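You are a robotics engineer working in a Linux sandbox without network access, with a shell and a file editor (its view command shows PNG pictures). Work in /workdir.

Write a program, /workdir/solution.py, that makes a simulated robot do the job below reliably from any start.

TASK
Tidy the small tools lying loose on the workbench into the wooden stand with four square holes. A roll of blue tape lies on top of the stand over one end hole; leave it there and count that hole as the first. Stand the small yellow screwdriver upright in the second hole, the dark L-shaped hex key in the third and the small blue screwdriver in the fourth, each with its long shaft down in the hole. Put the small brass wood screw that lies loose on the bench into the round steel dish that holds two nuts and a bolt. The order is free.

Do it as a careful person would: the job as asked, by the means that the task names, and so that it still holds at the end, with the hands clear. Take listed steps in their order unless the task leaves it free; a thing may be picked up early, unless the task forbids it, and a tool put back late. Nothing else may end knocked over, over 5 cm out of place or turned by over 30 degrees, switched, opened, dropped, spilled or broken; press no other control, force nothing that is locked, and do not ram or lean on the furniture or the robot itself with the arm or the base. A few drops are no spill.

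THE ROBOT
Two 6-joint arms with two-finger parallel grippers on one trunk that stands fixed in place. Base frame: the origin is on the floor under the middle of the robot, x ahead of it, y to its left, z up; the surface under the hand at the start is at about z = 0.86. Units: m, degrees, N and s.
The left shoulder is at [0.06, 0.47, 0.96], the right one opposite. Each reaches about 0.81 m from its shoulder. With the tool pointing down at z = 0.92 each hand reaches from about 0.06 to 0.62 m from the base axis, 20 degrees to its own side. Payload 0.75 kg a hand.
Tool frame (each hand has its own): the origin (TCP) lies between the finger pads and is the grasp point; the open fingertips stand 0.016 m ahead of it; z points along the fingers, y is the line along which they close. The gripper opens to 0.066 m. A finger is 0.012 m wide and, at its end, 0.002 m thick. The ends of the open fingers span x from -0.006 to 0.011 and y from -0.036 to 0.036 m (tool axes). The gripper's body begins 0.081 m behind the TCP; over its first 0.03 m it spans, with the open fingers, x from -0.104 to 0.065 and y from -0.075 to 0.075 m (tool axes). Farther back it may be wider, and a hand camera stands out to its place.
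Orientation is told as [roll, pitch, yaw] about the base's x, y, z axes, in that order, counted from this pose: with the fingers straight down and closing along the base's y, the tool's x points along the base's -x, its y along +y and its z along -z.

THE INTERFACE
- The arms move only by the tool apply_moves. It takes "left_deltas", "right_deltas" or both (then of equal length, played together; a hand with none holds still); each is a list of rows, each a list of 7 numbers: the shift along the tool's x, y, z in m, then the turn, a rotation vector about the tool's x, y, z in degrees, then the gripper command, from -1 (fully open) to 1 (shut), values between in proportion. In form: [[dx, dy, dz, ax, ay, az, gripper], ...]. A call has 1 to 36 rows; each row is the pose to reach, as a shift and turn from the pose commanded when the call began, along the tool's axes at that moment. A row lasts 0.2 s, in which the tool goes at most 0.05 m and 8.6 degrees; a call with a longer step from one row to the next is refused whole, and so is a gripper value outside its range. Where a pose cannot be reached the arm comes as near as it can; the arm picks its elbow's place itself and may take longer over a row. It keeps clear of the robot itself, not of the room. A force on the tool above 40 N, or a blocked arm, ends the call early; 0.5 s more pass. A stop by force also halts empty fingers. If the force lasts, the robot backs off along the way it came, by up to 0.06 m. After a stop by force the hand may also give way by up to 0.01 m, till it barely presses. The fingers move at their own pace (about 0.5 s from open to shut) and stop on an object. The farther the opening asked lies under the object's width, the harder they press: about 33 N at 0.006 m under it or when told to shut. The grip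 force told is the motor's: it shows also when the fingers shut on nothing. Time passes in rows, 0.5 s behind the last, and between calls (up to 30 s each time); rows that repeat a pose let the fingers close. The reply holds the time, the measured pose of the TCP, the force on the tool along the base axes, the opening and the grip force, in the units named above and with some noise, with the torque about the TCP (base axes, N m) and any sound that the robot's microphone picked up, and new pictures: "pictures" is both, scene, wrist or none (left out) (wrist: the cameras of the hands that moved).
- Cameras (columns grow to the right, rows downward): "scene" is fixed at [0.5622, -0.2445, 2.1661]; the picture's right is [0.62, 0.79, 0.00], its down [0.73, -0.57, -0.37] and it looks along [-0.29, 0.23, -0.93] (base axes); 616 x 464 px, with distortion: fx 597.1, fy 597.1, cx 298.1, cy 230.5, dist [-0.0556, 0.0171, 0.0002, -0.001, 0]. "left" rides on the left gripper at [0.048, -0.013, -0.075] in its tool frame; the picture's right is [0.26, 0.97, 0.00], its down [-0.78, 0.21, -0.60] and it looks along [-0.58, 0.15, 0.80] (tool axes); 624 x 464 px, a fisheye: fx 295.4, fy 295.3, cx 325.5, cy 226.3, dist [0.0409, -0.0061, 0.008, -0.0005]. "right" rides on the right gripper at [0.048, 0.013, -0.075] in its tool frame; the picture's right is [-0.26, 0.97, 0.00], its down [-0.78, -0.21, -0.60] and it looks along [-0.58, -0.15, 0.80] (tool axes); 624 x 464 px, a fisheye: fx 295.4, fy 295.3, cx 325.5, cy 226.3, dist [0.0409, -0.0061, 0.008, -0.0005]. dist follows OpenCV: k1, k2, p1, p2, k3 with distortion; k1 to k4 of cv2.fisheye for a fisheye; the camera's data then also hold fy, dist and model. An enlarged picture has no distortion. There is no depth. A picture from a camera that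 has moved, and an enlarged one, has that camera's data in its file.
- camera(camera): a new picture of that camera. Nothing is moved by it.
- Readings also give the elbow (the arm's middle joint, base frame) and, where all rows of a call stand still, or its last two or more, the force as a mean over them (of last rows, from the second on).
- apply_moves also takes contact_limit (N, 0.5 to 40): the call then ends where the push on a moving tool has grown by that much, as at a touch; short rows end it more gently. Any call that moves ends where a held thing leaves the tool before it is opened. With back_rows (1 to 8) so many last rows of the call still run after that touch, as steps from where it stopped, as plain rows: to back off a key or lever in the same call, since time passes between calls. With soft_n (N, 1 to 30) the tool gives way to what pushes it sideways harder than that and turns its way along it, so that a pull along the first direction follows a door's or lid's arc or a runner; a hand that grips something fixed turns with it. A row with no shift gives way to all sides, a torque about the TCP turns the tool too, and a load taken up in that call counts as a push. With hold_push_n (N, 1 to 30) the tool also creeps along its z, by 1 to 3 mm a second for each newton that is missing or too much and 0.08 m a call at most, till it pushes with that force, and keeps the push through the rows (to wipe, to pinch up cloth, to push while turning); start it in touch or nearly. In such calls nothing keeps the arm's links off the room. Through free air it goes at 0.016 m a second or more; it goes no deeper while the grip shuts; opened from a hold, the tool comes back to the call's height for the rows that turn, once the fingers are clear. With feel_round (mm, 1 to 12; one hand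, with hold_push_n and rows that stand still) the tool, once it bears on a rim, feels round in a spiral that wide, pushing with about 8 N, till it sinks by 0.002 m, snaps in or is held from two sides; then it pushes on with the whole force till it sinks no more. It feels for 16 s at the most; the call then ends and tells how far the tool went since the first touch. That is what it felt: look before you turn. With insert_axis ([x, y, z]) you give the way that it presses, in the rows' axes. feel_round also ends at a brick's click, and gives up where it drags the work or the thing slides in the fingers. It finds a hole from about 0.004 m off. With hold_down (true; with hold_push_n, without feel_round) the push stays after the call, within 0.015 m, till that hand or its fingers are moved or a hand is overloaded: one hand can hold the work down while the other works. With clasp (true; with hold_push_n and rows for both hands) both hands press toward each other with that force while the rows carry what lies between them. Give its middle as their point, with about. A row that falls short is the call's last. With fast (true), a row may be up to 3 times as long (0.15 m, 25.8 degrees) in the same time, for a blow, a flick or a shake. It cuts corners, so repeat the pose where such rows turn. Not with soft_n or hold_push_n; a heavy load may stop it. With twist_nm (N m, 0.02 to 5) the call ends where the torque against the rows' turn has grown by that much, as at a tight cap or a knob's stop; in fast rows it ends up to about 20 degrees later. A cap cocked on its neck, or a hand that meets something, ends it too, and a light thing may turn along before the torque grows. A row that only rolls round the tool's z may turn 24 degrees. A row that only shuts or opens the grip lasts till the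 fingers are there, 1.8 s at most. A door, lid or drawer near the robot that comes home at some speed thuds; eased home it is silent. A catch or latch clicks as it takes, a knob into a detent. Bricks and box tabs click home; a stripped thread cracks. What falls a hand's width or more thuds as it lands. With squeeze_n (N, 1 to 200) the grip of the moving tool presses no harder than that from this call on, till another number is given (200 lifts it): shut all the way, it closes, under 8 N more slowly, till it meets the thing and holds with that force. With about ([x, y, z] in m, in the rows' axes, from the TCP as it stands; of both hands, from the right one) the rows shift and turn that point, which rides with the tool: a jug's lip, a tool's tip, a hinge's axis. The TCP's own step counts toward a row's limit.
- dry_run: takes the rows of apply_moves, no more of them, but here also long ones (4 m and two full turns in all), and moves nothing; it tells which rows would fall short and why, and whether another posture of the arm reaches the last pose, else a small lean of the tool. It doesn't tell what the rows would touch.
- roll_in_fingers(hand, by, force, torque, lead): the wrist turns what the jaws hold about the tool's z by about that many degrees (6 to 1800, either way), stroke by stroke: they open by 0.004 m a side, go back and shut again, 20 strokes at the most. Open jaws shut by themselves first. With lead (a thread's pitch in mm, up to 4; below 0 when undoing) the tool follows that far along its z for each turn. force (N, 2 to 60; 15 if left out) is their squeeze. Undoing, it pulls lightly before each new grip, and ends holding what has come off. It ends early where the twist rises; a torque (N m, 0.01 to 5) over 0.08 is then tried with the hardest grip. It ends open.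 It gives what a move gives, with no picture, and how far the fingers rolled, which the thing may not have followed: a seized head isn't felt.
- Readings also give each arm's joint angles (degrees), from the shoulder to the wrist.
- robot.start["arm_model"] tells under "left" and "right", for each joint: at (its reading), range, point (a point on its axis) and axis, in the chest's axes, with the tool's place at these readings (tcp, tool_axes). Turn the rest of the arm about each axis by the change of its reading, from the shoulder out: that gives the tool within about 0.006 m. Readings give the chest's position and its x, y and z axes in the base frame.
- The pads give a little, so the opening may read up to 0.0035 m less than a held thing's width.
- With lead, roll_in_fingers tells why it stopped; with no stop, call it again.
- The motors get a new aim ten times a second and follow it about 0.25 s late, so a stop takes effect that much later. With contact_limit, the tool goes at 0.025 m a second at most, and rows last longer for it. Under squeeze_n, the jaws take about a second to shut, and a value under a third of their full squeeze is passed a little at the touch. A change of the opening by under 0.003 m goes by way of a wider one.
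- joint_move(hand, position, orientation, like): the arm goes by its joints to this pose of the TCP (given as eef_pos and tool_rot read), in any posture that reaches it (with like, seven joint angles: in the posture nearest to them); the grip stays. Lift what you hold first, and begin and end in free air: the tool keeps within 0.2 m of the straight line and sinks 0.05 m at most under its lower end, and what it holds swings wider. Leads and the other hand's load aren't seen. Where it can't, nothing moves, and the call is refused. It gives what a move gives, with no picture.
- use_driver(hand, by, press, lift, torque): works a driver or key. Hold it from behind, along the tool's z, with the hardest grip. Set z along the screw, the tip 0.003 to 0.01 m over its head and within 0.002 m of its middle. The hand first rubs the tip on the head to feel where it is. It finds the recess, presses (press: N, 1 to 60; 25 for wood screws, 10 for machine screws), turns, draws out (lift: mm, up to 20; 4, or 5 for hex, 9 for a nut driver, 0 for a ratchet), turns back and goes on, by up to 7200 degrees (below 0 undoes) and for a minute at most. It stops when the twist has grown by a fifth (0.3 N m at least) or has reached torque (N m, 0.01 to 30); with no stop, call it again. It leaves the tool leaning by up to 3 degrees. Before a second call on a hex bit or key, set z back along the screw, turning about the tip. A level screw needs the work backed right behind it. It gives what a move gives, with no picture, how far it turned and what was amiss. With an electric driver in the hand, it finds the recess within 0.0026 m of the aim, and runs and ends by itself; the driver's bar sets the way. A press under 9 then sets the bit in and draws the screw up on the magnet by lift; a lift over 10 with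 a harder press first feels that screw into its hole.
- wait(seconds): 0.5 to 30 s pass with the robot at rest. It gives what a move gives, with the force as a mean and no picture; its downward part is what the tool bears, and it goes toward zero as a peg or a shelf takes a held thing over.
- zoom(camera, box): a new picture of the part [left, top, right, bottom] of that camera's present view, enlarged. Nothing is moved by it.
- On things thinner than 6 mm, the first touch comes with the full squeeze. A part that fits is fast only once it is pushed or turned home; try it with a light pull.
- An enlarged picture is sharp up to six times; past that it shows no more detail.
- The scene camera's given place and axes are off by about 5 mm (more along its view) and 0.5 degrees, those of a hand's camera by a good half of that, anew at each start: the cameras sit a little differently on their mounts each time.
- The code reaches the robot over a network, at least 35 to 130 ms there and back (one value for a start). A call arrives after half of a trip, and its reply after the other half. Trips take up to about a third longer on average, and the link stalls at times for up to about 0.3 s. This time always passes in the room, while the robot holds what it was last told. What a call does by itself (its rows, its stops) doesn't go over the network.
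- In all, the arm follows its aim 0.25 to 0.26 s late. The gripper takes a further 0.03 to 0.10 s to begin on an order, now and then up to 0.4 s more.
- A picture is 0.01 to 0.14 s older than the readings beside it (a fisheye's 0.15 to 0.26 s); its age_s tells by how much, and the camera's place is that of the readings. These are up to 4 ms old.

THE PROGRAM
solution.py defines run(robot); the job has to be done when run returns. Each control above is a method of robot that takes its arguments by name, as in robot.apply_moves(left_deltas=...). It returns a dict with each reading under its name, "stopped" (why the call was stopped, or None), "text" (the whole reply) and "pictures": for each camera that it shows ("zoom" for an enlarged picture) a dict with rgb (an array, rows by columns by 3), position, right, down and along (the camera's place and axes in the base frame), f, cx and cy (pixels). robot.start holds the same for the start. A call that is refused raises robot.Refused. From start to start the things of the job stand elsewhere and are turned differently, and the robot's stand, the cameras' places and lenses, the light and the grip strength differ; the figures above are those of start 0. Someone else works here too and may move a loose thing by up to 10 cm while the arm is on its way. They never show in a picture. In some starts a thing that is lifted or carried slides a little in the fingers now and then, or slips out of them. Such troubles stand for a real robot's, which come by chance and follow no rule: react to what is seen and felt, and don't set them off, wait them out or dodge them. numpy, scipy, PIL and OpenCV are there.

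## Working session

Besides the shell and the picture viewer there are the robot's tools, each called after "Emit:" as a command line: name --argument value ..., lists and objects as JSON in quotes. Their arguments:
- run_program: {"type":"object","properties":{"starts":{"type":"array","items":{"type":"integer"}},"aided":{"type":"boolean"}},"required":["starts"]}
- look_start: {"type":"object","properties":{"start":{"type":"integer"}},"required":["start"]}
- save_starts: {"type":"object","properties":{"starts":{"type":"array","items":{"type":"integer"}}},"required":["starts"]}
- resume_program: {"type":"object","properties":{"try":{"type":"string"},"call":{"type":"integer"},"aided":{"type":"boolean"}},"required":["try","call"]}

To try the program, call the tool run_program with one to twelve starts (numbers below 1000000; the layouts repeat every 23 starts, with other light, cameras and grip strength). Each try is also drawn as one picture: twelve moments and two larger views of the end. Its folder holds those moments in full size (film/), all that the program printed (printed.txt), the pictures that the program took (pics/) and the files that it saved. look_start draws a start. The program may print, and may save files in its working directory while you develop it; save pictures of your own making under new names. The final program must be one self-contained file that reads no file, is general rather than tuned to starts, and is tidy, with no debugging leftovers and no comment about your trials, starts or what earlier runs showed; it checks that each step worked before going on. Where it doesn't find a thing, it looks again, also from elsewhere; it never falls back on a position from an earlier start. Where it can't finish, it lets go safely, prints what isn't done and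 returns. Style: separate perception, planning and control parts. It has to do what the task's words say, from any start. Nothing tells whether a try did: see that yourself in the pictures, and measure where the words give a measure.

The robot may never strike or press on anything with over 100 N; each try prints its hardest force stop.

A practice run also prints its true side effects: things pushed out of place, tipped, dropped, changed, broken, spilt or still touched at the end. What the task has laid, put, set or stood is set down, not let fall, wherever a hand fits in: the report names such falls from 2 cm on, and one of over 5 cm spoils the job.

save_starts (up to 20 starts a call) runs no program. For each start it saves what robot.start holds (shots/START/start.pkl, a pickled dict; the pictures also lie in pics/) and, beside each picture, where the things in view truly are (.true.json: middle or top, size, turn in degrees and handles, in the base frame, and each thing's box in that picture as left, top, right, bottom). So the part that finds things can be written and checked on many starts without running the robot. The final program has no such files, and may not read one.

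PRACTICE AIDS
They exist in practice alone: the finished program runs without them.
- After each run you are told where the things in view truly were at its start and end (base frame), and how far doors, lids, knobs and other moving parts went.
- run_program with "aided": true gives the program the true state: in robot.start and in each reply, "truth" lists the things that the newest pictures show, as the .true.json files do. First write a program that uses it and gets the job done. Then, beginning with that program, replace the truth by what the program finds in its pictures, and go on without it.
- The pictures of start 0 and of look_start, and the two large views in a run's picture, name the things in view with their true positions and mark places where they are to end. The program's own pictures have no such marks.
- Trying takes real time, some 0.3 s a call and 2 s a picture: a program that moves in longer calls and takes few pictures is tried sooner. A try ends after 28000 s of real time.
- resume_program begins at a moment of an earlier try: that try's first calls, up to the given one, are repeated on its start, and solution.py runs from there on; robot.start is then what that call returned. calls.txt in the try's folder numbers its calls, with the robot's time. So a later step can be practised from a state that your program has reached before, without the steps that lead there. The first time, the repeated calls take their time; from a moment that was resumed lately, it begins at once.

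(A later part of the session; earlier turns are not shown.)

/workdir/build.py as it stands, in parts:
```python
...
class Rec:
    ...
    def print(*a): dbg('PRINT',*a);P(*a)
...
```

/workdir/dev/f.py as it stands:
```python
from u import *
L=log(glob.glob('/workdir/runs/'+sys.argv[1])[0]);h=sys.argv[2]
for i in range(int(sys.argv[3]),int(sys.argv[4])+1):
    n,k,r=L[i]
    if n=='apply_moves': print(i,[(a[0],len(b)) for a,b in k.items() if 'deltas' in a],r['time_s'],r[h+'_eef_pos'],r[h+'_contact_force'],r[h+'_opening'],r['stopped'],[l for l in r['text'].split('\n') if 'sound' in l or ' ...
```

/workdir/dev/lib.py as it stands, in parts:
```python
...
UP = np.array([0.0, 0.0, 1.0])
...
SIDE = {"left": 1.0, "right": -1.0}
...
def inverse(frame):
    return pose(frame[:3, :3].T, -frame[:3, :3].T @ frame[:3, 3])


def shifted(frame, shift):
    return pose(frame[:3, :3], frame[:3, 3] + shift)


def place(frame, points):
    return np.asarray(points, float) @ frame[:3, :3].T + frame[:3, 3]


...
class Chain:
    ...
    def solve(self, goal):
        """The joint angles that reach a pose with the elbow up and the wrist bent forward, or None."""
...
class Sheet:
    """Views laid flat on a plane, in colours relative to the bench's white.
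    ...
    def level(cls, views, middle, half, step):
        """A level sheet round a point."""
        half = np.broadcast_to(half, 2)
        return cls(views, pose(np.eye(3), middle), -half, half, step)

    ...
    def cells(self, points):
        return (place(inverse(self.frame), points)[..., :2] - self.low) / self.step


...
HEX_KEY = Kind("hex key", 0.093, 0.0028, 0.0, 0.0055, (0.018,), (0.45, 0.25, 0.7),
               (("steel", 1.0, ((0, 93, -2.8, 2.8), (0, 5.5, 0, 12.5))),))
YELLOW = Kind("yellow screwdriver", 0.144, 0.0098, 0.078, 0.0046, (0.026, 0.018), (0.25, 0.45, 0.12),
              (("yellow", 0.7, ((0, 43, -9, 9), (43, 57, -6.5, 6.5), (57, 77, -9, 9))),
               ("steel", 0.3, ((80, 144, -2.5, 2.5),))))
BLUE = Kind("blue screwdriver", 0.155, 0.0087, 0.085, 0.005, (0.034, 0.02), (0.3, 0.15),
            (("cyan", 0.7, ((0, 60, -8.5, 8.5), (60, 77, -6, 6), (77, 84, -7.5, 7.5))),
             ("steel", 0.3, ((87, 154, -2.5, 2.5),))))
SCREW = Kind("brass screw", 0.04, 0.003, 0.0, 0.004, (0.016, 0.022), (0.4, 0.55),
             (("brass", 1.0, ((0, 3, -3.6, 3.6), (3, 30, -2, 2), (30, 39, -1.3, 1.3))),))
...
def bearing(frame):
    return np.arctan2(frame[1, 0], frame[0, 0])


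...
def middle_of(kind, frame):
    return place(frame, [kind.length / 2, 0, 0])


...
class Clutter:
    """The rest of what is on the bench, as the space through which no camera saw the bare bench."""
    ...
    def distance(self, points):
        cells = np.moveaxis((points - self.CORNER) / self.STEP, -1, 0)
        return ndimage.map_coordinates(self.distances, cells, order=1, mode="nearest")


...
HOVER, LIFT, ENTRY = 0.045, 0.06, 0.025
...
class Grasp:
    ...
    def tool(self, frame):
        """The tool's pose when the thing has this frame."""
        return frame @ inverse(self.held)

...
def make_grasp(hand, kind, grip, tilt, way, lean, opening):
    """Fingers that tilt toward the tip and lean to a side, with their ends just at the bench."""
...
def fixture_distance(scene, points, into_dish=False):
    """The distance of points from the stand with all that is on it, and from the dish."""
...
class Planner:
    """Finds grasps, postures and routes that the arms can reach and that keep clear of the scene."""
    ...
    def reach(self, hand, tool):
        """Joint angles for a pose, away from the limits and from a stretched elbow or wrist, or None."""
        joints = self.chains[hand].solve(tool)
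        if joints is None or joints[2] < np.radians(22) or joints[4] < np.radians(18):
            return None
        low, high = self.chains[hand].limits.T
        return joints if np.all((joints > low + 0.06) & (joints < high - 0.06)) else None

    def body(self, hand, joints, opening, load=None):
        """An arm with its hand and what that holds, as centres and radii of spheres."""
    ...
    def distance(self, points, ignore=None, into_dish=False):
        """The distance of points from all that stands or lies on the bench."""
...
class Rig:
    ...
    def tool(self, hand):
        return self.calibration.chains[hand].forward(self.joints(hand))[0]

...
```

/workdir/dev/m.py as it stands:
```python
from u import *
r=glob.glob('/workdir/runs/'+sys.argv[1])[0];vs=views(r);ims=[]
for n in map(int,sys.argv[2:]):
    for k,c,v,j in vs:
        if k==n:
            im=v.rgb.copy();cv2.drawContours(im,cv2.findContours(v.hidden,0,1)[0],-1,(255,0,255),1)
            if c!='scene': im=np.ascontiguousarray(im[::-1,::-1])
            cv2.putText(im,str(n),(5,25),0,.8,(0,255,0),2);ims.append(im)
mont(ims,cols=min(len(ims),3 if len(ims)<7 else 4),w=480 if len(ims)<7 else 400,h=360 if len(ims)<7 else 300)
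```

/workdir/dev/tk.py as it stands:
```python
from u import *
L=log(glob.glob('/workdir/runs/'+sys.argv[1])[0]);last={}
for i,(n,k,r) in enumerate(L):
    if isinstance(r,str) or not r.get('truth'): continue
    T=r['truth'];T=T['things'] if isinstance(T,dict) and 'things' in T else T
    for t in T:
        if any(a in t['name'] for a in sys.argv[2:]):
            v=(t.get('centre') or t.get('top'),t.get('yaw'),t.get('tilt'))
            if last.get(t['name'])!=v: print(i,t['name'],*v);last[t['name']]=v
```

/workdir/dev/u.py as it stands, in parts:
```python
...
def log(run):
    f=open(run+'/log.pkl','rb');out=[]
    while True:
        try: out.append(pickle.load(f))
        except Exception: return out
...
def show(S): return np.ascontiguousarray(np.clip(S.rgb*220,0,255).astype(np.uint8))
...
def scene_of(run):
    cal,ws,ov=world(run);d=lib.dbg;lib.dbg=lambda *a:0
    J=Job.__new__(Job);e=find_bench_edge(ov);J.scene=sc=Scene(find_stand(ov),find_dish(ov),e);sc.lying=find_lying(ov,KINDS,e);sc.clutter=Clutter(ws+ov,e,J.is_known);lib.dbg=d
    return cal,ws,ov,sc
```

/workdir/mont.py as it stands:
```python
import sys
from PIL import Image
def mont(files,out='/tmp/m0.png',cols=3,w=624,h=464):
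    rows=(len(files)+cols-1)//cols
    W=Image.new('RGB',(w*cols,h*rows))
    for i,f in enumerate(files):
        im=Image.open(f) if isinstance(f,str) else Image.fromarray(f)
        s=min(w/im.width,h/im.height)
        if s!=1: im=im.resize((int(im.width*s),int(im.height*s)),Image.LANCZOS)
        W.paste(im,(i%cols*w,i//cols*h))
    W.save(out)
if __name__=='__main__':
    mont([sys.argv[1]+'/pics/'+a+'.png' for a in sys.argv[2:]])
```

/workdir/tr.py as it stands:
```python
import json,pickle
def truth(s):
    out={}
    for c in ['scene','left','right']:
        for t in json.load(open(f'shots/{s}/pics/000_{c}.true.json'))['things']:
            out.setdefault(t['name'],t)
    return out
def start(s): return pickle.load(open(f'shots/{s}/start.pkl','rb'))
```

Emit:
run_program --starts '[4,6,9,12,13,14]' --aided true

```text
start 4: the program ran to its end; ended at 714 s after 403 calls; force stops 0; side effects: none; picture: runs/009_start4/film.png
truly, at the start (base frame, m): blue screwdriver middle [0.51, -0.28, 0.868], turned 79.0 degrees; fourth hole of the tool stand top [0.5, -0.126, 0.872], turned -90.0 degrees; stout hex key middle [0.407, -0.109, 0.863], turned -77.0 degrees; third hole of the tool stand top [0.5, -0.059, 0.872], turned -90.0 degrees; yellow screwdriver middle [0.33, 0.219, 0.87], turned 111.0 degrees; second hole of the tool stand top [0.5, 0.008, 0.872], turned -90.0 degrees; brass wood screw middle [0.417, 0.156, 0.863], turned 86.0 degrees; steel parts dish middle [0.416, 0.473, 0.881], turned -98.0 degrees; insulating tape middle [0.5, 0.075, 0.959], turned -90.0 degrees; tool stand middle [0.5, -0.02, 0.905], turned -90.0 degrees; nut middle [0.398, 0.459, 0.878], turned -88.0 degrees; right screw middle [0.605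, -0.035, 0.909], turned to 0.0 degrees (shut -1080.0, open 0.0); left screw middle [0.605, 0.045, 0.917], turned to -1080.0 degrees (shut -1080.0, open 0.0); oilstone middle [0.602, 0.28, 0.876], turned -90.0 degrees; bolt middle [0.438, 0.47, 0.883], turned -98.0 degrees; beech block with a brass plate middle [0.605, 0.005, 0.883], turned -90.0 degrees
truly, at the end (base frame, m): blue screwdriver middle [0.506, -0.126, 0.949], turned 176.0 degrees; stout hex key middle [0.401, 0.147, 0.863], turned -120.0 degrees; third hole of the tool stand top [0.5, -0.059, 0.872], turned -90.0 degrees; yellow screwdriver middle [0.496, 0.008, 0.944], turned 0.0 degrees; steel parts dish middle [0.416, 0.473, 0.881], turned -98.0 degrees; vice jaw middle [0.303, -0.78, 0.93], slid to 0.0 (shut 0.0, open 0.08); vice screw bar middle [0.228, -0.78, 0.906], turned to 0.0 degrees (shut 0.0, open 200.0); ash tool handle middle [0.213, 0.732, 0.896], turned -78.0 degrees; split chisel handle middle [0.265, 0.671, 0.884], turned 6.0 degrees; stubby screwdriver middle [0.241, 0.768, 0.886], turned 97.0 degrees; big screwdriver middle [0.305, 0.642, 0.896], turned -172.0 degrees; oak chisel middle [0.338, 0.716, 0.901], turned 21.0 degrees; wide chisel middle [0.335, 0.696, 0.882], turned 178.0 degrees; orange pliers middle [0.361, 0.744, 0.899], turned -155.0 degrees; orange pliers handle middle [0.344, 0.744, 0.898], turned to 0.0 degrees (shut 0.0, open 28.0); broken chisel handle middle [0.288, 0.737, 0.877], turned -172.0 degrees
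truly, parts that move: right screw turns from -1080 (shut) to 0 (open) degrees: 0 at the start, 0 to 0 on the way, 0 at the end; left screw turns from -1080 (shut) to 0 (open) degrees: -1080 at the start, -1080 to -1080 on the way, -1080 at the end; nail slides from 0 (shut) to 29 (open) mm: 0 at the start, 0 to 0 on the way, 0 at the end; left screw thread slides from -8 (shut) to 0 (open) mm: -7.5 at the start, -7.5 to -7.5 on the way, -7.5 at the end; vice jaw slides from 0 (shut) to 80 (open) mm: 0 at the start, 0 to 0 on the way, 0 at the end; vice screw bar turns from 0 (shut) to 200 (open) degrees: 0 at the start, 0 to 0 on the way, 0 at the end; orange pliers handle turns from 0 (shut) to 28 (open) degrees: 0 at the start, 0 to 0 on the way, 0 at the end
Mishap: no hand can get at the hex key.
Mishap: no hand can get at the hex key.
Mishap: no hand can get at the hex key.
Mishap: the hex key slipped out of the fingers.
Mishap: a move was stopped: stopped in row 1 (left hand): the held thing left the tool; the commanded pose is now the measured one.
Not put away: hex key.

start 6: the program ran to its end; ended at 415 s after 227 calls; force stops 1, the hardest at 40 N; side effects: none; picture: runs/009_start6/film.png
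truly, at the start (base frame, m): blue screwdriver middle [0.309, -0.316, 0.868], turned 0.0 degrees; fourth hole of the tool stand top [0.45, -0.076, 0.872], turned -90.0 degrees; stout hex key middle [0.32, 0.028, 0.863], turned -84.0 degrees; third hole of the tool stand top [0.45, -0.009, 0.872], turned -90.0 degrees; yellow screwdriver middle [0.341, 0.204, 0.87], turned -124.0 degrees; second hole of the tool stand top [0.45, 0.058, 0.872], turned -90.0 degrees; brass wood screw middle [0.462, 0.242, 0.863], turned -43.0 degrees; steel parts dish middle [0.371, 0.493, 0.881], turned -148.0 degrees; insulating tape middle [0.45, 0.125, 0.959], turned -90.0 degrees; tool stand middle [0.45, 0.03, 0.905], turned -90.0 degrees; nail middle [0.555, -0.13, 0.946], slid to 0.0 (shut 0.0, open 0.029); right screw middle [0.555, 0.015, 0.909], turned to 0.0 degrees (shut -1080.0, open 0.0); left screw middle [0.555, 0.095, 0.917], turned to -1080.0 degrees (shut -1080.0, open 0.0); beech block with a brass plate middle [0.555, 0.055, 0.883], turned -90.0 degrees; pine block middle [0.555, -0.185, 0.895], turned -90.0 degrees; oilstone middle [0.552, 0.33, 0.876], turned -90.0 degrees
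truly, at the end (base frame, m): blue screwdriver middle [0.444, -0.075, 0.949], turned 1.0 degrees; fourth hole of the tool stand top [0.45, -0.076, 0.872], turned -90.0 degrees; stout hex key middle [0.448, -0.009, 0.919], turned -39.0 degrees; third hole of the tool stand top [0.45, -0.009, 0.872], turned -90.0 degrees; yellow screwdriver middle [0.454, 0.056, 0.943], turned 179.0 degrees; brass wood screw middle [0.345, 0.469, 0.877], turned -160.0 degrees; steel parts dish middle [0.371, 0.493, 0.881], turned -148.0 degrees; vice jaw middle [0.253, -0.73, 0.93], slid to 0.0 (shut 0.0, open 0.08); vice screw bar middle [0.178, -0.73, 0.906], turned to 0.0 degrees (shut 0.0, open 200.0); big screwdriver middle [0.255, 0.692, 0.896], turned -172.0 degrees; oak chisel middle [0.288, 0.766, 0.901], turned 21.0 degrees; split chisel handle middle [0.215, 0.721, 0.884], turned 6.0 degrees; long chisel middle [0.298, 0.692, 0.887], turned 180.0 degrees; ash tool handle middle [0.163, 0.782, 0.896], turned -78.0 degrees; wide chisel middle [0.285, 0.746, 0.882], turned 178.0 degrees; orange pliers middle [0.311, 0.794, 0.899], turned -155.0 degrees
truly, parts that move: nail slides from 0 (shut) to 29 (open) mm: 0 at the start, 0 to 0 on the way, 0 at the end; right screw turns from -1080 (shut) to 0 (open) degrees: 0 at the start, 0 to 0 on the way, 0 at the end; left screw turns from -1080 (shut) to 0 (open) degrees: -1080 at the start, -1080 to -1080 on the way, -1080 at the end; left screw thread slides from -8 (shut) to 0 (open) mm: -7.5 at the start, -7.5 to -7.5 on the way, -7.5 at the end; vice jaw slides from 0 (shut) to 80 (open) mm: 0 at the start, 0 to 0 on the way, 0 at the end; vice screw bar turns from 0 (shut) to 200 (open) degrees: 0 at the start, 0 to 0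 on the way, 0 at the end
Everything is put away.

start 9: the program ran to its end; ended at 396 s after 293 calls; force stops 0; side effects: none; picture: runs/009_start9/film.png
truly, at the start (base frame, m): blue screwdriver middle [0.399, -0.31, 0.868], turned 8.0 degrees; fourth hole of the tool stand top [0.45, -0.076, 0.872], turned -90.0 degrees; stout hex key middle [0.354, 0.027, 0.863], turned 116.0 degrees; third hole of the tool stand top [0.45, -0.009, 0.872], turned -90.0 degrees; yellow screwdriver middle [0.307, 0.224, 0.87], turned -126.0 degrees; second hole of the tool stand top [0.45, 0.058, 0.872], turned -90.0 degrees; brass wood screw middle [0.553, 0.191, 0.863], turned -177.0 degrees; steel parts dish middle [0.332, 0.441, 0.881], turned -50.0 degrees; insulating tape middle [0.45, 0.125, 0.959], turned -90.0 degrees; tool stand middle [0.45, 0.03, 0.905], turned -90.0 degrees; nail middle [0.555, -0.13, 0.946], slid to 0.0 (shut 0.0, open 0.029); right screw middle [0.555, 0.015, 0.909], turned to 0.0 degrees (shut -1080.0, open 0.0); nut middle [0.33, 0.418, 0.878], turned -40.0 degrees; nut middle [0.31, 0.439, 0.878], turned -45.0 degrees; pine block middle [0.555, -0.185, 0.895], turned -90.0 degrees; left screw middle [0.555, 0.095, 0.917], turned to -1080.0 degrees (shut -1080.0, open 0.0)
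truly, at the end (base frame, m): blue screwdriver middle [0.445, -0.071, 0.949], turned -42.0 degrees; fourth hole of the tool stand top [0.45, -0.076, 0.872], turned -90.0 degrees; stout hex key middle [0.46, -0.016, 0.918], turned -47.0 degrees; third hole of the tool stand top [0.45, -0.009, 0.872], turned -90.0 degrees; yellow screwdriver middle [0.446, 0.058, 0.944], turned -1.0 degrees; second hole of the tool stand top [0.45, 0.058, 0.872], turned -90.0 degrees; steel parts dish middle [0.332, 0.441, 0.881], turned -50.0 degrees; vice jaw middle [0.253, -0.73, 0.93], slid to 0.0 (shut 0.0, open 0.08); vice screw bar middle [0.178, -0.73, 0.906], turned to 0.0 degrees (shut 0.0, open 200.0); big screwdriver middle [0.255, 0.692, 0.896], turned -172.0 degrees; split chisel handle middle [0.215, 0.721, 0.884], turned 6.0 degrees; oak chisel middle [0.288, 0.766, 0.901], turned 21.0 degrees; maroon screwdriver middle [0.276, 0.712, 0.889], turned -172.0 degrees; long chisel middle [0.298, 0.692, 0.887], turned 180.0 degrees; ash tool handle middle [0.163, 0.782, 0.896], turned -78.0 degrees; wide chisel middle [0.285, 0.746, 0.882], turned 178.0 degrees
truly, parts that move: nail slides from 0 (shut) to 29 (open) mm: 0 at the start, 0 to 0 on the way, 0 at the end; right screw turns from -1080 (shut) to 0 (open) degrees: 0 at the start, 0 to 0 on the way, 0 at the end; left screw turns from -1080 (shut) to 0 (open) degrees: -1080 at the start, -1080 to -1080 on the way, -1080 at the end; left screw thread slides from -8 (shut) to 0 (open) mm: -7.5 at the start, -7.5 to -7.5 on the way, -7.5 at the end; vice jaw slides from 0 (shut) to 80 (open) mm: 0 at the start, 0 to 0 on the way, 0 at the end; vice screw bar turns from 0 (shut) to 200 (open) degrees: 0 at the start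, 0 to 0 on the way, 0 at the end
Mishap: no hand can get at the brass screw.
Mishap: no hand can get at the brass screw.
Mishap: no hand can get at the brass screw.
Mishap: no hand can get at the brass screw.
Mishap: no hand can get at the brass screw.
Mishap: no hand can get at the brass screw.
Mishap: no hand can get at the brass screw.
Mishap: no hand can get at the brass screw.
Mishap: no hand can get at the brass screw.
Not put away: brass screw.

start 12: the program ran to its end; ended at 602 s after 331 calls; force stops 0; side effects: none; picture: runs/009_start12/film.png
truly, at the start (base frame, m): blue screwdriver middle [0.372, -0.177, 0.868], turned 146.0 degrees; fourth hole of the tool stand top [0.45, -0.076, 0.872], turned -90.0 degrees; stout hex key middle [0.373, 0.154, 0.863], turned 70.0 degrees; third hole of the tool stand top [0.45, -0.009, 0.872], turned -90.0 degrees; yellow screwdriver middle [0.288, 0.199, 0.87], turned -64.0 degrees; second hole of the tool stand top [0.45, 0.058, 0.872], turned -90.0 degrees; brass wood screw middle [0.444, 0.288, 0.863], turned -105.0 degrees; steel parts dish middle [0.356, 0.448, 0.881], turned 123.0 degrees; insulating tape middle [0.45, 0.125, 0.959], turned -90.0 degrees; tool stand middle [0.45, 0.03, 0.905], turned -90.0 degrees; bolt middle [0.338, 0.436, 0.883], turned 123.0 degrees; nut middle [0.378, 0.448, 0.878], turned 128.0 degrees; nut middle [0.361, 0.47, 0.878], turned 133.0 degrees; nail middle [0.555, -0.13, 0.946], slid to 0.0 (shut 0.0, open 0.029); right screw middle [0.555, 0.015, 0.909], turned to 0.0 degrees (shut -1080.0, open 0.0); oilstone middle [0.552, 0.33, 0.876], turned -90.0 degrees
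truly, at the end (base frame, m): blue screwdriver middle [0.452, -0.071, 0.949], turned -168.0 degrees; stout hex key middle [0.454, -0.006, 0.917], turned -55.0 degrees; yellow screwdriver middle [0.451, 0.059, 0.944], turned 179.0 degrees; brass wood screw middle [0.337, 0.477, 0.877], turned -60.0 degrees; steel parts dish middle [0.356, 0.448, 0.881], turned 123.0 degrees; vice jaw middle [0.252, -0.73, 0.93], slid to 0.0 (shut 0.0, open 0.08); vice screw bar middle [0.178, -0.73, 0.906], turned to 0.0 degrees (shut 0.0, open 200.0); big screwdriver middle [0.255, 0.692, 0.896], turned -172.0 degrees; oak chisel middle [0.288, 0.766, 0.901], turned 21.0 degrees; split chisel handle middle [0.215, 0.721, 0.884], turned 6.0 degrees; long chisel middle [0.298, 0.692, 0.887], turned 180.0 degrees; ash tool handle middle [0.163, 0.782, 0.896], turned -78.0 degrees; wide chisel middle [0.285, 0.746, 0.882], turned 178.0 degrees; orange pliers middle [0.312, 0.794, 0.899], turned -155.0 degrees; orange pliers handle middle [0.294, 0.794, 0.898], turned to 0.0 degrees (shut 0.0, open 28.0); stubby screwdriver middle [0.191, 0.818, 0.886], turned 97.0 degrees
truly, parts that move: nail slides from 0 (shut) to 29 (open) mm: 0 at the start, 0 to 0 on the way, 0 at the end; right screw turns from -1080 (shut) to 0 (open) degrees: 0 at the start, 0 to 0 on the way, 0 at the end; left screw turns from -1080 (shut) to 0 (open) degrees: -1080 at the start, -1080 to -1080 on the way, -1080 at the end; vice jaw slides from 0 (shut) to 80 (open) mm: 0 at the start, 0 to 0 on the way, 0 at the end; vice screw bar turns from 0 (shut) to 200 (open) degrees: 0 at the start, 0 to 0 on the way, 0 at the end; left screw thread slides from -8 (shut) to 0 (open) mm: -7.5 at the start, -7.5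 to -7.5 on the way, -7.5 at the end; orange pliers handle turns from 0 (shut) to 28 (open) degrees: 0 at the start, 0 to 0 on the way, 0 at the end
Everything is put away.

start 13: the program ran to its end; ended at 573 s after 321 calls; force stops 0; side effects: none; picture: runs/009_start13/film.png
truly, at the start (base frame, m): blue screwdriver middle [0.278, -0.233, 0.868], turned 84.0 degrees; fourth hole of the tool stand top [0.45, -0.026, 0.872], turned -90.0 degrees; stout hex key middle [0.316, 0.081, 0.863], turned 13.0 degrees; third hole of the tool stand top [0.45, 0.041, 0.872], turned -90.0 degrees; yellow screwdriver middle [0.298, 0.155, 0.87], turned -175.0 degrees; second hole of the tool stand top [0.45, 0.108, 0.872], turned -90.0 degrees; brass wood screw middle [0.471, 0.319, 0.863], turned 21.0 degrees; steel parts dish middle [0.354, 0.515, 0.881], turned 116.0 degrees; insulating tape middle [0.45, 0.175, 0.959], turned -90.0 degrees; tool stand middle [0.45, 0.08, 0.905], turned -90.0 degrees; left screw middle [0.555, 0.145, 0.917], turned to -1080.0 degrees (shut -1080.0, open 0.0); nail middle [0.555, -0.08, 0.946], slid to 0.0 (shut 0.0, open 0.029); bolt middle [0.334, 0.505, 0.883], turned 116.0 degrees; oilstone middle [0.552, 0.38, 0.876], turned -90.0 degrees; beech block with a brass plate middle [0.555, 0.105, 0.883], turned -90.0 degrees; nut middle [0.375, 0.512, 0.878], turned 121.0 degrees
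truly, at the end (base frame, m): blue screwdriver middle [0.456, -0.027, 0.949], turned -177.0 degrees; stout hex key middle [0.459, 0.047, 0.918], turned -16.0 degrees; third hole of the tool stand top [0.45, 0.041, 0.872], turned -90.0 degrees; yellow screwdriver middle [0.446, 0.108, 0.944], turned 3.0 degrees; second hole of the tool stand top [0.45, 0.108, 0.872], turned -90.0 degrees; brass wood screw middle [0.335, 0.543, 0.877], turned -60.0 degrees; steel parts dish middle [0.354, 0.515, 0.881], turned 116.0 degrees; vice jaw middle [0.253, -0.68, 0.93], slid to 0.0 (shut 0.0, open 0.08); vice screw bar middle [0.178, -0.68, 0.906], turned to 0.0 degrees (shut 0.0, open 200.0); big screwdriver middle [0.255, 0.742, 0.896], turned -172.0 degrees; long chisel middle [0.298, 0.742, 0.887], turned 180.0 degrees; maroon screwdriver middle [0.276, 0.762, 0.889], turned -172.0 degrees; split chisel handle middle [0.215, 0.771, 0.884], turned 6.0 degrees; oak chisel middle [0.288, 0.816, 0.901], turned 21.0 degrees; wide chisel middle [0.285, 0.796, 0.882], turned 178.0 degrees; ash tool handle middle [0.163, 0.832, 0.896], turned -78.0 degrees
truly, parts that move: left screw turns from -1080 (shut) to 0 (open) degrees: -1080 at the start, -1080 to -1080 on the way, -1080 at the end; nail slides from 0 (shut) to 29 (open) mm: 0 at the start, 0 to 0 on the way, 0 at the end; right screw turns from -1080 (shut) to 0 (open) degrees: 0 at the start, 0 to 0 on the way, 0 at the end; left screw thread slides from -8 (shut) to 0 (open) mm: -7.5 at the start, -7.5 to -7.5 on the way, -7.5 at the end; vice jaw slides from 0 (shut) to 80 (open) mm: 0 at the start, 0 to 0 on the way, 0 at the end; vice screw bar turns from 0 (shut) to 200 (open) degrees: 0 at the start, 0 to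 0 on the way, 0 at the end
Mishap: the hex key is not where it was seen.
Everything is put away.

start 14: the program ran to its end; ended at 567 s after 310 calls; force stops 0; side effects: none; picture: runs/009_start14/film.png
truly, at the start (base frame, m): blue screwdriver middle [0.378, -0.267, 0.868], turned 85.0 degrees; fourth hole of the tool stand top [0.45, -0.126, 0.872], turned -90.0 degrees; stout hex key middle [0.335, -0.147, 0.863], turned -10.0 degrees; third hole of the tool stand top [0.45, -0.059, 0.872], turned -90.0 degrees; yellow screwdriver middle [0.315, 0.106, 0.87], turned 137.0 degrees; second hole of the tool stand top [0.45, 0.008, 0.872], turned -90.0 degrees; brass wood screw middle [0.324, 0.188, 0.863], turned 171.0 degrees; steel parts dish middle [0.347, 0.354, 0.881], turned 15.0 degrees; insulating tape middle [0.45, 0.075, 0.959], turned -90.0 degrees; nut middle [0.34, 0.334, 0.878], turned 20.0 degrees; tool stand middle [0.45, -0.02, 0.905], turned -90.0 degrees; nut middle [0.367, 0.343, 0.878], turned 25.0 degrees; bolt middle [0.341, 0.375, 0.883], turned 15.0 degrees; left screw middle [0.555, 0.045, 0.917], turned to -1080.0 degrees (shut -1080.0, open 0.0); oilstone middle [0.552, 0.28, 0.876], turned -90.0 degrees; right screw middle [0.555, -0.035, 0.909], turned to 0.0 degrees (shut -1080.0, open 0.0)
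truly, at the end (base frame, m): blue screwdriver middle [0.444, -0.12, 0.949], turned -82.0 degrees; fourth hole of the tool stand top [0.45, -0.126, 0.872], turned -90.0 degrees; stout hex key middle [0.45, -0.061, 0.919], turned -35.0 degrees; yellow screwdriver middle [0.446, 0.01, 0.944], turned 10.0 degrees; second hole of the tool stand top [0.45, 0.008, 0.872], turned -90.0 degrees; brass wood screw middle [0.317, 0.347, 0.877], turned 21.0 degrees; steel parts dish middle [0.347, 0.354, 0.881], turned 15.0 degrees; vice jaw middle [0.253, -0.78, 0.93], slid to 0.0 (shut 0.0, open 0.08); big screwdriver middle [0.255, 0.642, 0.896], turned -172.0 degrees; oak chisel middle [0.288, 0.716, 0.901], turned 21.0 degrees; ash tool handle middle [0.163, 0.732, 0.896], turned -78.0 degrees; vice screw bar middle [0.178, -0.78, 0.906], turned to 0.0 degrees (shut 0.0, open 200.0); maroon screwdriver middle [0.276, 0.662, 0.889], turned -172.0 degrees; split chisel handle middle [0.215, 0.671, 0.884], turned 6.0 degrees; orange pliers middle [0.311, 0.744, 0.899], turned -155.0 degrees; stubby screwdriver middle [0.191, 0.768, 0.886], turned 97.0 degrees
truly, parts that move: left screw turns from -1080 (shut) to 0 (open) degrees: -1080 at the start, -1080 to -1080 on the way, -1080 at the end; right screw turns from -1080 (shut) to 0 (open) degrees: 0 at the start, 0 to 0 on the way, 0 at the end; nail slides from 0 (shut) to 29 (open) mm: 0 at the start, 0 to 0 on the way, 0 at the end; vice jaw slides from 0 (shut) to 80 (open) mm: 0 at the start, 0 to 0 on the way, 0 at the end; vice screw bar turns from 0 (shut) to 200 (open) degrees: 0 at the start, 0 to 0 on the way, 0 at the end
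Mishap: the hex key is not where it was seen.
Everything is put away.
```

```bash
cd /workdir && grep -v "settle\|lower\|search\|dish 0\|restand\|in hole" runs/009_start4/dbg.txt | cut -c1-200
```

```text
[41] calibration [(1902, 0.81), (3201, 0.89), (1236, 0.91)] [ 0.3 -0.4 -0.  -0.1 -1.1 -0.8 -0.  -1. ] 0.8599 jitter [0.298 0.39  0.26  0.33  0.348 0.26 ]
[41] [ 0.45 -0.2   0.49 -2.58  0.93  3.5   0.4   0.21 -0.73  0.22 -0.49 -0.64] [-0.   0.2  0.2  5.   1.6 -3.9] [-0.2 -0.1 -0.1 -0.5 -1.   0.4] [-0.1 -0.2 -0.6  3.9 -0.8  5.5] [ 1.374 -0.981 -0.221 -2.
[41] stand 0.9601
[41] found 0.7942 [ 0.513 -0.277  0.869] 78.0
[41] found 0.7907 [0.329 0.221 0.87 ] 109.5
[41] found 0.8778 [ 0.404 -0.108  0.863] 104.0
[41] found 0.6062 [0.416 0.159 0.863] 86.0
[41] sweep hex key right [ 0.485  0.121 -0.866] [-0.015  0.058  0.   ]
[52] swept [-4.24  18.352  0.248] [-8.2, -10.6, 1.4]
[53] swept [-10.051  38.796   0.08 ] [-7.3, -10.8, 1.1]
[54] swept [-14.684  57.308  -0.156] [-7.8, -11.9, 2.0]
[67] found 0.7944 [ 0.513 -0.278  0.869] 78.0
[67] found 0.7908 [0.329 0.221 0.87 ] 109.5
[67] found 0.8708 [ 0.398 -0.056  0.863] 97.5
[67] found 0.5984 [0.416 0.159 0.863] 86.0
[67] sweep hex key right [ 0.  0. -1.] [-0.008  0.059  0.   ]
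[75] swept [-1.862 19.19   0.774] [-13.5, -15.3, 0.3]
[76] swept [-4.707 39.467 -0.01 ] [-12.9, -17.6, 0.6]
[77] swept [-6.376 59.017 -0.017] [-14.0, -19.4, 0.3]
[89] found 0.7951 [ 0.513 -0.278  0.869] 78.0
[89] found 0.7901 [0.329 0.221 0.87 ] 109.5
[89] found 0.8781 [ 0.394 -0.01   0.863] 97.0
[89] found 0.5998 [0.416 0.159 0.863] 86.0
[89] PRINT Mishap: no hand can get at the hex key.
[99] found 0.7946 [ 0.513 -0.278  0.869] 78.0
[99] found 0.7892 [0.329 0.221 0.87 ] 109.5
[99] found 0.8769 [ 0.394 -0.01   0.863] 97.0
[99] found 0.5973 [0.416 0.159 0.863] 86.0
[99] PRINT Mishap: no hand can get at the hex key.
[109] found 0.7951 [ 0.513 -0.278  0.869] 78.0
[109] found 0.7909 [0.329 0.221 0.87 ] 109.5
[109] found 0.8778 [ 0.394 -0.01   0.863] 97.0
[109] found 0.5944 [0.416 0.159 0.863] 86.0
[109] PRINT Mishap: no hand can get at the hex key.
[119] found 0.7957 [ 0.513 -0.277  0.869] 78.0
[119] found 0.7904 [0.329 0.221 0.87 ] 109.5
[119] found 0.8775 [ 0.394 -0.01   0.863] 97.0
[119] found 0.5957 [0.416 0.159 0.863] 86.0
[119] grasp yellow screwdriver left 0.8276 [-0.866  0.     0.5  ] 0.04
[123] sight 0.6379 [ 4.487 -0.871  0.   ] 2.0
[125] sight 0.5627 [5.39  1.581 0.   ] 1.5
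[129] down [ 0.212 -0.368 -0.35 ] [2.3, -3.8, 8.0]
[130] gripped 0.0163 [-0.191 -0.36  -0.061]
[137] handle 0.6312 0.0 0.0044 -0.0
[137] shaft 0.6551 0.75 -0.0008
[137] held [-0.785 -0.01  -4.403]
[142] handle 0.6221 0.0 0.0004 0.0004
[142] shaft 0.5797 0.25 -0.0008
[142] held [ 0.28   0.009 -0.405]
[146] handle 0.595 -1.0 0.0004 0.0014
[146] shaft 0.5288 0.0 0.0002
[146] held [-0.234 -0.001 -0.377]
[154] in 0.077 [1.125 0.459 0.161] [1.1, -5.3, 5.4]
[174] found 0.7948 [ 0.513 -0.278  0.869] 78.0
[174] found 0.8784 [ 0.394 -0.01   0.863] 97.0
[174] found 0.5926 [0.416 0.159 0.863] 86.5
[174] grasp blue screwdriver right 0.0 [-0.866  0.     0.5  ] 0.04
[178] sight 0.7398 [-0.998 -0.38   0.   ] 0.5
[183] sight 0.6578 [-1.993 -0.259  0.   ] 1.0
[188] down [-0.177  0.843  1.993] [3.6, -2.3, 8.3]
[189] gripped 0.0163 [-0.481  1.248  1.987]
[195] handle 0.594 -2.0 0.0008 -0.0013
[195] shaft 0.6303 -3.5 -0.0005
[195] held [ 7.957  0.118 -0.371]
[197] handle 0.5725 1.0 -0.0 -0.0005
[197] shaft 0.5985 0.0 0.0003
[197] held [-0.252 -0.002  0.009]
[199] handle 0.5799 1.0 0.0004 -0.001
[199] shaft 0.591 -0.75 0.001
[199] held [ 0.545  0.001 -0.387]
[202] handle 0.5601 1.5 0.0 -0.0014
[202] shaft 0.5848 0.0 -0.0006
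[202] held [ 0.622  0.008 -0.027]
[206] in 0.077 [-0.566  0.019 -0.059] [0.3, 1.1, 5.7]
[227] found 0.878 [ 0.394 -0.01   0.863] 97.0
[227] found 0.5953 [0.416 0.159 0.863] 86.0
[227] grasp brass screw left 1.1954 [-0.985  0.    -0.174] 0.024
[231] sight 0.6673 [-0.5  0.   0. ] 0.0
[235] sight 0.677 [-0.5  0.5  0. ] 0.0
[241] down [-1.42  -0.174  0.334] [4.6, -1.5, 8.0]
[242] gripped 0.0027 [-2.012 -0.562  0.334]
[266] found 0.8773 [ 0.394 -0.01   0.863] 97.0
[266] sweep hex key right [ 0.496  0.061 -0.866] [-0.007  0.06   0.   ]
[279] swept [-2.571 18.239  0.381] [-8.8, -15.9, 1.2]
[280] swept [-4.599 39.356  0.049] [-8.3, -18.1, 2.2]
[281] swept [-5.59  59.845  0.128] [-7.4, -18.1, 1.5]
[297] found 0.8706 [0.397 0.043 0.863] 92.0
[297] sweep hex key left [ 0.5    0.017 -0.866] [-0.002  0.06   0.   ]
[312] swept [-3.344 16.527  0.193] [8.9, -23.1, 0.8]
[313] swept [-3.122 40.306  0.065] [8.6, -21.1, -0.4]
[314] swept [-2.122 59.591  0.03 ] [8.3, -20.0, 0.0]
[329] found 0.8473 [0.402 0.094 0.863] 91.5
[329] restage hex key left 7.3248 [0.395 0.15  0.863] 60.0
[335] sight 0.785 [-0.001  0.838  0.   ] -0.5
[337] sight 0.8667 [0.5 0.5 0. ] 0.0
[342] down [1.01  0.145 0.672] [6.6, -2.2, 8.5]
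[343] gripped 0.0049 [-0.399 -0.749  0.664]
[344] PRINT Mishap: the hex key slipped out of the fingers.
[345] STOP ['stopped in row 1 (left hand): the held thing left the tool; the commanded pose is now the measured one']
[345] PRINT Mishap: a move was stopped: stopped in row 1 (left hand): the held thing left the tool; the commanded pose is now the measured one.
[360] found 0.8934 [0.402 0.122 0.863] 131.5
[360] restage hex key left 5.4403 [0.395 0.15  0.863] 60.0
[366] sight 0.7877 [ 2.499 -0.338  0.   ] 0.5
[371] sight 0.6895 [2.499 0.158 0.   ] 0.5
[377] down [ 1.508 -0.227  0.187] [1.0, -0.6, 7.4]
[378] gripped 0.0049 [ 1.106 -0.539  0.218]
[403] found 0.8224 [0.397 0.151 0.863] 61.0
[403] PRINT Not put away: hex key.
[403] cpu 180.5807
```

```bash
cd /workdir && python dev/tk.py 009_start4 hex | head -70
```

```text
0 stout hex key [0.407, -0.109, 0.863] -77.0 0
52 stout hex key [0.406, -0.099, 0.863] -78.0 0
53 stout hex key [0.403, -0.078, 0.863] -81.0 0
54 stout hex key [0.402, -0.059, 0.863] -83.0 0
75 stout hex key [0.401, -0.054, 0.863] -83.0 0
76 stout hex key [0.4, -0.033, 0.863] -84.0 0
77 stout hex key [0.398, -0.013, 0.863] -84.0 0
78 stout hex key [0.398, -0.012, 0.863] -84.0 0
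279 stout hex key [0.398, -0.002, 0.863] -85.0 0
280 stout hex key [0.4, 0.02, 0.863] -88.0 0
281 stout hex key [0.402, 0.04, 0.863] -89.0 0
282 stout hex key [0.401, 0.04, 0.863] -89.0 0
312 stout hex key [0.402, 0.045, 0.863] -89.0 0
313 stout hex key [0.405, 0.068, 0.863] -89.0 0
314 stout hex key [0.406, 0.087, 0.863] -89.0 0
315 stout hex key [0.406, 0.091, 0.863] -89.0 0
343 stout hex key [0.405, 0.091, 0.863] -89.0 1
344 stout hex key [0.406, 0.123, 0.863] -49.0 0
378 stout hex key [0.406, 0.123, 0.863] -49.0 1
379 stout hex key [0.405, 0.125, 0.917] -49.0 1
380 stout hex key [0.401, 0.145, 0.927] -120.0 0
381 stout hex key [0.401, 0.145, 0.903] -121.0 0
382 stout hex key [0.401, 0.146, 0.878] -120.0 0
383 stout hex key [0.401, 0.147, 0.866] -120.0 1
384 stout hex key [0.401, 0.147, 0.864] -120.0 1
385 stout hex key [0.401, 0.147, 0.863] -120.0 0
```

```bash
cd /workdir && python dev/f.py 009_start4 left 337 346; python - <<'E'
import sys;sys.path.insert(0,'dev')
from u import *
L=log('runs/009_start4')
for i in (343,344,345): print(i,[l for l in L[i][2]['text'].split('\n') if not l.startswith(('right_','chest'))])
E
grep -n -B12 -A6 STOP runs/009_start6/dbg.txt | cut -c1-220; ls runs/009_start4 runs/009_start4/film
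```

```text
338 [('l', 8)] 622.7 [0.4048, 0.1161, 0.8841] [4.1, -0.4, 5.1] 0.0239 None []
339 [('l', 4)] 624.1 [0.4052, 0.1161, 0.8815] [4.1, -1.0, 6.3] 0.0239 None []
340 [('l', 4)] 625.6 [0.4049, 0.116, 0.8803] [3.5, -0.7, 8.0] 0.0239 None []
341 [('l', 4)] 627.0 [0.4051, 0.116, 0.8802] [1.1, 0.0, 10.0] 0.0239 None []
342 [('l', 4)] 628.4 [0.405, 0.116, 0.8802] [6.6, -2.2, 8.5] 0.0239 None []
343 [('l', 4)] 630.0 [0.4036, 0.1151, 0.8802] [5.9, -3.5, 8.9] 0.0049 None []
344 [('l', 11)] 632.8 [0.4017, 0.1154, 0.9346] [-2.1, 0.5, -9.9] 0.0 None []
345 [('l', 30)] 633.8 [0.403, 0.1163, 0.935] [6.5, -4.0, 3.4] 0.0 stopped in row 1 (left hand): the held thing left the tool; the commanded pose is now the measured one []
346 [('l', 30)] 640.6 [0.2229, 0.6837, 1.1629] [7.8, 8.2, 9.6] 0.0 None []
343 ['time_s: 630.0', 'left_eef_pos: [0.4036, 0.1151, 0.8802]', 'left_tool_rot: [-1.5, 26.3, 89.7]', 'left_contact_force: [5.9, -3.5, 8.9]', 'left_mean force: [6.24, -3.32, 8.63]', 'left_wrist_torque: [0.28, 0.38, -0.26]', 'left_opening: 0.0049', 'left_finger_force: 31.2', 'left_joint angles: [38.2, 23.2, 0.0, 97.4, 28.2, 44.9, 110.4]', 'left_elbow: [0.1961, 0.3629, 1.212]', "left joints allow a turn about the tool's z of: [280.0, -60.0]"]
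344 ['time_s: 632.8', 'left_eef_pos: [0.4017, 0.1154, 0.9346]', 'left_tool_rot: [-0.5, 26.0, 90.0]', 'left_contact_force: [-2.1, 0.5, -9.9]', 'left_mean force: [-2.31, 0.65, -9.6]', 'left_wrist_torque: [-0.27, -0.32, 0.16]', 'left_opening: 0.0', 'left_finger_force: 24.3', 'left_joint angles: [38.1, 18.8, 0.0, 92.8, 24.9, 53.8, 116.0]', 'left_elbow: [0.1801, 0.3749, 1.2248]', "left joints allow a turn about the tool's z of: [290.0, -60.0]"]
345 ['time_s: 633.8', 'left_eef_pos: [0.403, 0.1163, 0.935]', 'left_tool_rot: [-0.7, 26.0, 90.0]', 'left_contact_force: [6.5, -4.0, 3.4]', 'left_wrist_torque: [0.28, 0.24, -0.14]', 'left_opening: 0.0', 'left_finger_force: 23.8', 'left_joint angles: [38.0, 18.8, 0.0, 92.7, 24.9, 53.8, 115.8]', 'left_elbow: [0.1808, 0.3761, 1.2249]', "left joints allow a turn about the tool's z of: [290.0, -60.0]", 'stopped in row 1 (left hand): the held thing left the tool; the commanded pose is now the measured one']
75-[135] found 0.8668 [ 0.312 -0.317  0.869] -0.5
76-[135] search brass screw [0.66 0.47 0.33 0.33 0.27 0.19]
77-[135] found 0.6804 [0.465 0.244 0.863] -43.5
78-[135] grasp blue screwdriver right 0.2661 [-0.866  0.     0.5  ] 0.04
79-[137] settle right [-0.355 -1.016 -1.861] 0.5037 [ 0.06  0.56 -0.28 -0.07  0.11  0.03]
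80-[138] sight 0.7563 [0.502 0.88  0.   ] -0.5
81-[139] settle right [ 1.37   1.743 -0.82 ] 0.1183 [ 0.13 -0.04  0.03  0.13  0.44 -0.11]
82-[140] settle right [ 0.308 -0.683  0.621] 0.2469 [ 0.23  0.22 -0.07  0.08  0.55 -0.04]
83-[141] sight 0.6219 [ 0.002 -0.88   0.   ] 0.5
84-[143] lower 2.3 16.95
85-[144] lower 2.3 22.59
86-[145] down [0.189 0.16  2.183] [-8.0, -0.2, 19.1]
87:[146] STOP ['stops so far: 1, the hardest at 40 N', 'stopped in row 1 (right hand): the force on the tool passed its limit at 40 N (the readings are from after the stop); the commanded pose is now the measured one']
88-[147] gripped 0.0164 [-0.155 -1.155  2.181]
89-[153] handle 0.6166 -4.5 0.0023 -0.0014
90-[153] shaft 0.8316 -4.5 -0.0026
91-[153] held [12.253 -0.052 -1.802]
92-[154] settle right [-0.767  1.49  -3.05 ] 0.4469 [-0.08 -0.87 -0.16  0.03 -0.28 -0.12]
93-[155] settle right [ 0.716  1.879 -2.534] 0.3435 [-0.03 -1.   -0.19  0.01  0.2  -0.13]
runs/009_start4:
calls.txt
dbg.txt
film
film.png
log.pkl
pics
printed.txt
solution.py
views.pkl

runs/009_start4/film:
00_0s.png
01_30s.png
02_79s.png
03_101s.png
04_153s.png
05_213s.png
06_265s.png
07_330s.png
08_409s.png
09_506s.png
10_597s.png
11_714s.png
```

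```bash
cd /workdir && python dev/m.py 009_start4 335 337 366 371
```

```text
(no output)
```

View /tmp/m0.png

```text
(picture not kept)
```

```bash
cd /workdir && cat > dev/t6.py <<'E'
from u import *
cal,ws,ov,sc=scene_of('009_start9')
P=Planner(cal,sc);fr=sc.lying[SCREW];print(middle_of(SCREW,fr),np.degrees(bearing(fr)))
sc.lying={SCREW:fr};sc.stowed={HEX_KEY,YELLOW,BLUE}
for hand in SIDE:
  for tilt in (-20,-10,0,10,20):
    for way in (1,-1):
        g=make_grasp(hand,SCREW,.016,tilt,way,0,.014);t=g.tool(fr);j=P.reach(hand,t)
        if j is None: print(hand,tilt,way,'unreach',None if cal.chains[hand].solve(t) is None else np.degrees(cal.chains[hand].solve(t)).round());continue
        c,r=P.body(hand,j,.014);a=fixture_distance(sc,c)-r;b=sc.clutter.distance(c)+.004-r
        print(hand,tilt,way,a.min().round(4),place(inverse(t),c[a.argmin()]),b.min().round(4),place(inverse(t),c[b.argmin()]),c[b.argmin()],P.reach(hand,shifted(t,LIFT*UP)) is not None)
S=Sheet.level(ov,[.55,.19,.863],.15,.0004);im=show(S)
h=(sc.clutter.distances<0).sum(-1)
for i,j in np.argwhere(h>0):
    p=Clutter.CORNER+.005*np.array([i,j,0]);c=S.cells(p).astype(int)
    if 0<c[0]<750 and 0<c[1]<750: cv2.putText(im,str(h[i,j]),(c[0]-4,c[1]+3),0,.25,(0,255,0))
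mont([show(S),im],cols=2,w=751,h=751)
E
python dev/t6.py
```

```text
[0.558 0.188 0.863] -177.00000000000003
left -20 1 -0.013 [-0.093  0.022 -0.093] -0.011 [-0.009  0.076 -0.075] [0.524 0.111 0.943] True
left -20 -1 -0.0188 [ 0.066 -0.03  -0.072] -0.011 [ 0.006 -0.076 -0.075] [0.534 0.111 0.947] True
left -10 1 -0.0064 [-0.11   0.022 -0.093] -0.011 [-0.025  0.076 -0.075] [0.522 0.111 0.946] True
left -10 -1 -0.0102 [ 0.066 -0.03  -0.072] -0.011 [ 0.022 -0.076 -0.075] [0.533 0.111 0.948] True
left 0 1 0.002 [-0.11   0.022 -0.093] -0.0032 [-0.025  0.076 -0.075] [0.537 0.111 0.951] True
left 0 -1 0.0028 [ 0.066 -0.015 -0.072] 0.0035 [ 0.022 -0.076 -0.075] [0.548 0.112 0.951] False
left 10 1 unreach None
left 10 -1 unreach None
left 20 1 unreach None
left 20 -1 unreach None
right -20 1 unreach None
right -20 -1 unreach None
right -10 1 unreach None
right -10 -1 unreach None
right 0 1 unreach None
right 0 -1 unreach None
right 10 1 unreach None
right 10 -1 unreach None
right 20 1 unreach None
right 20 -1 unreach None
```

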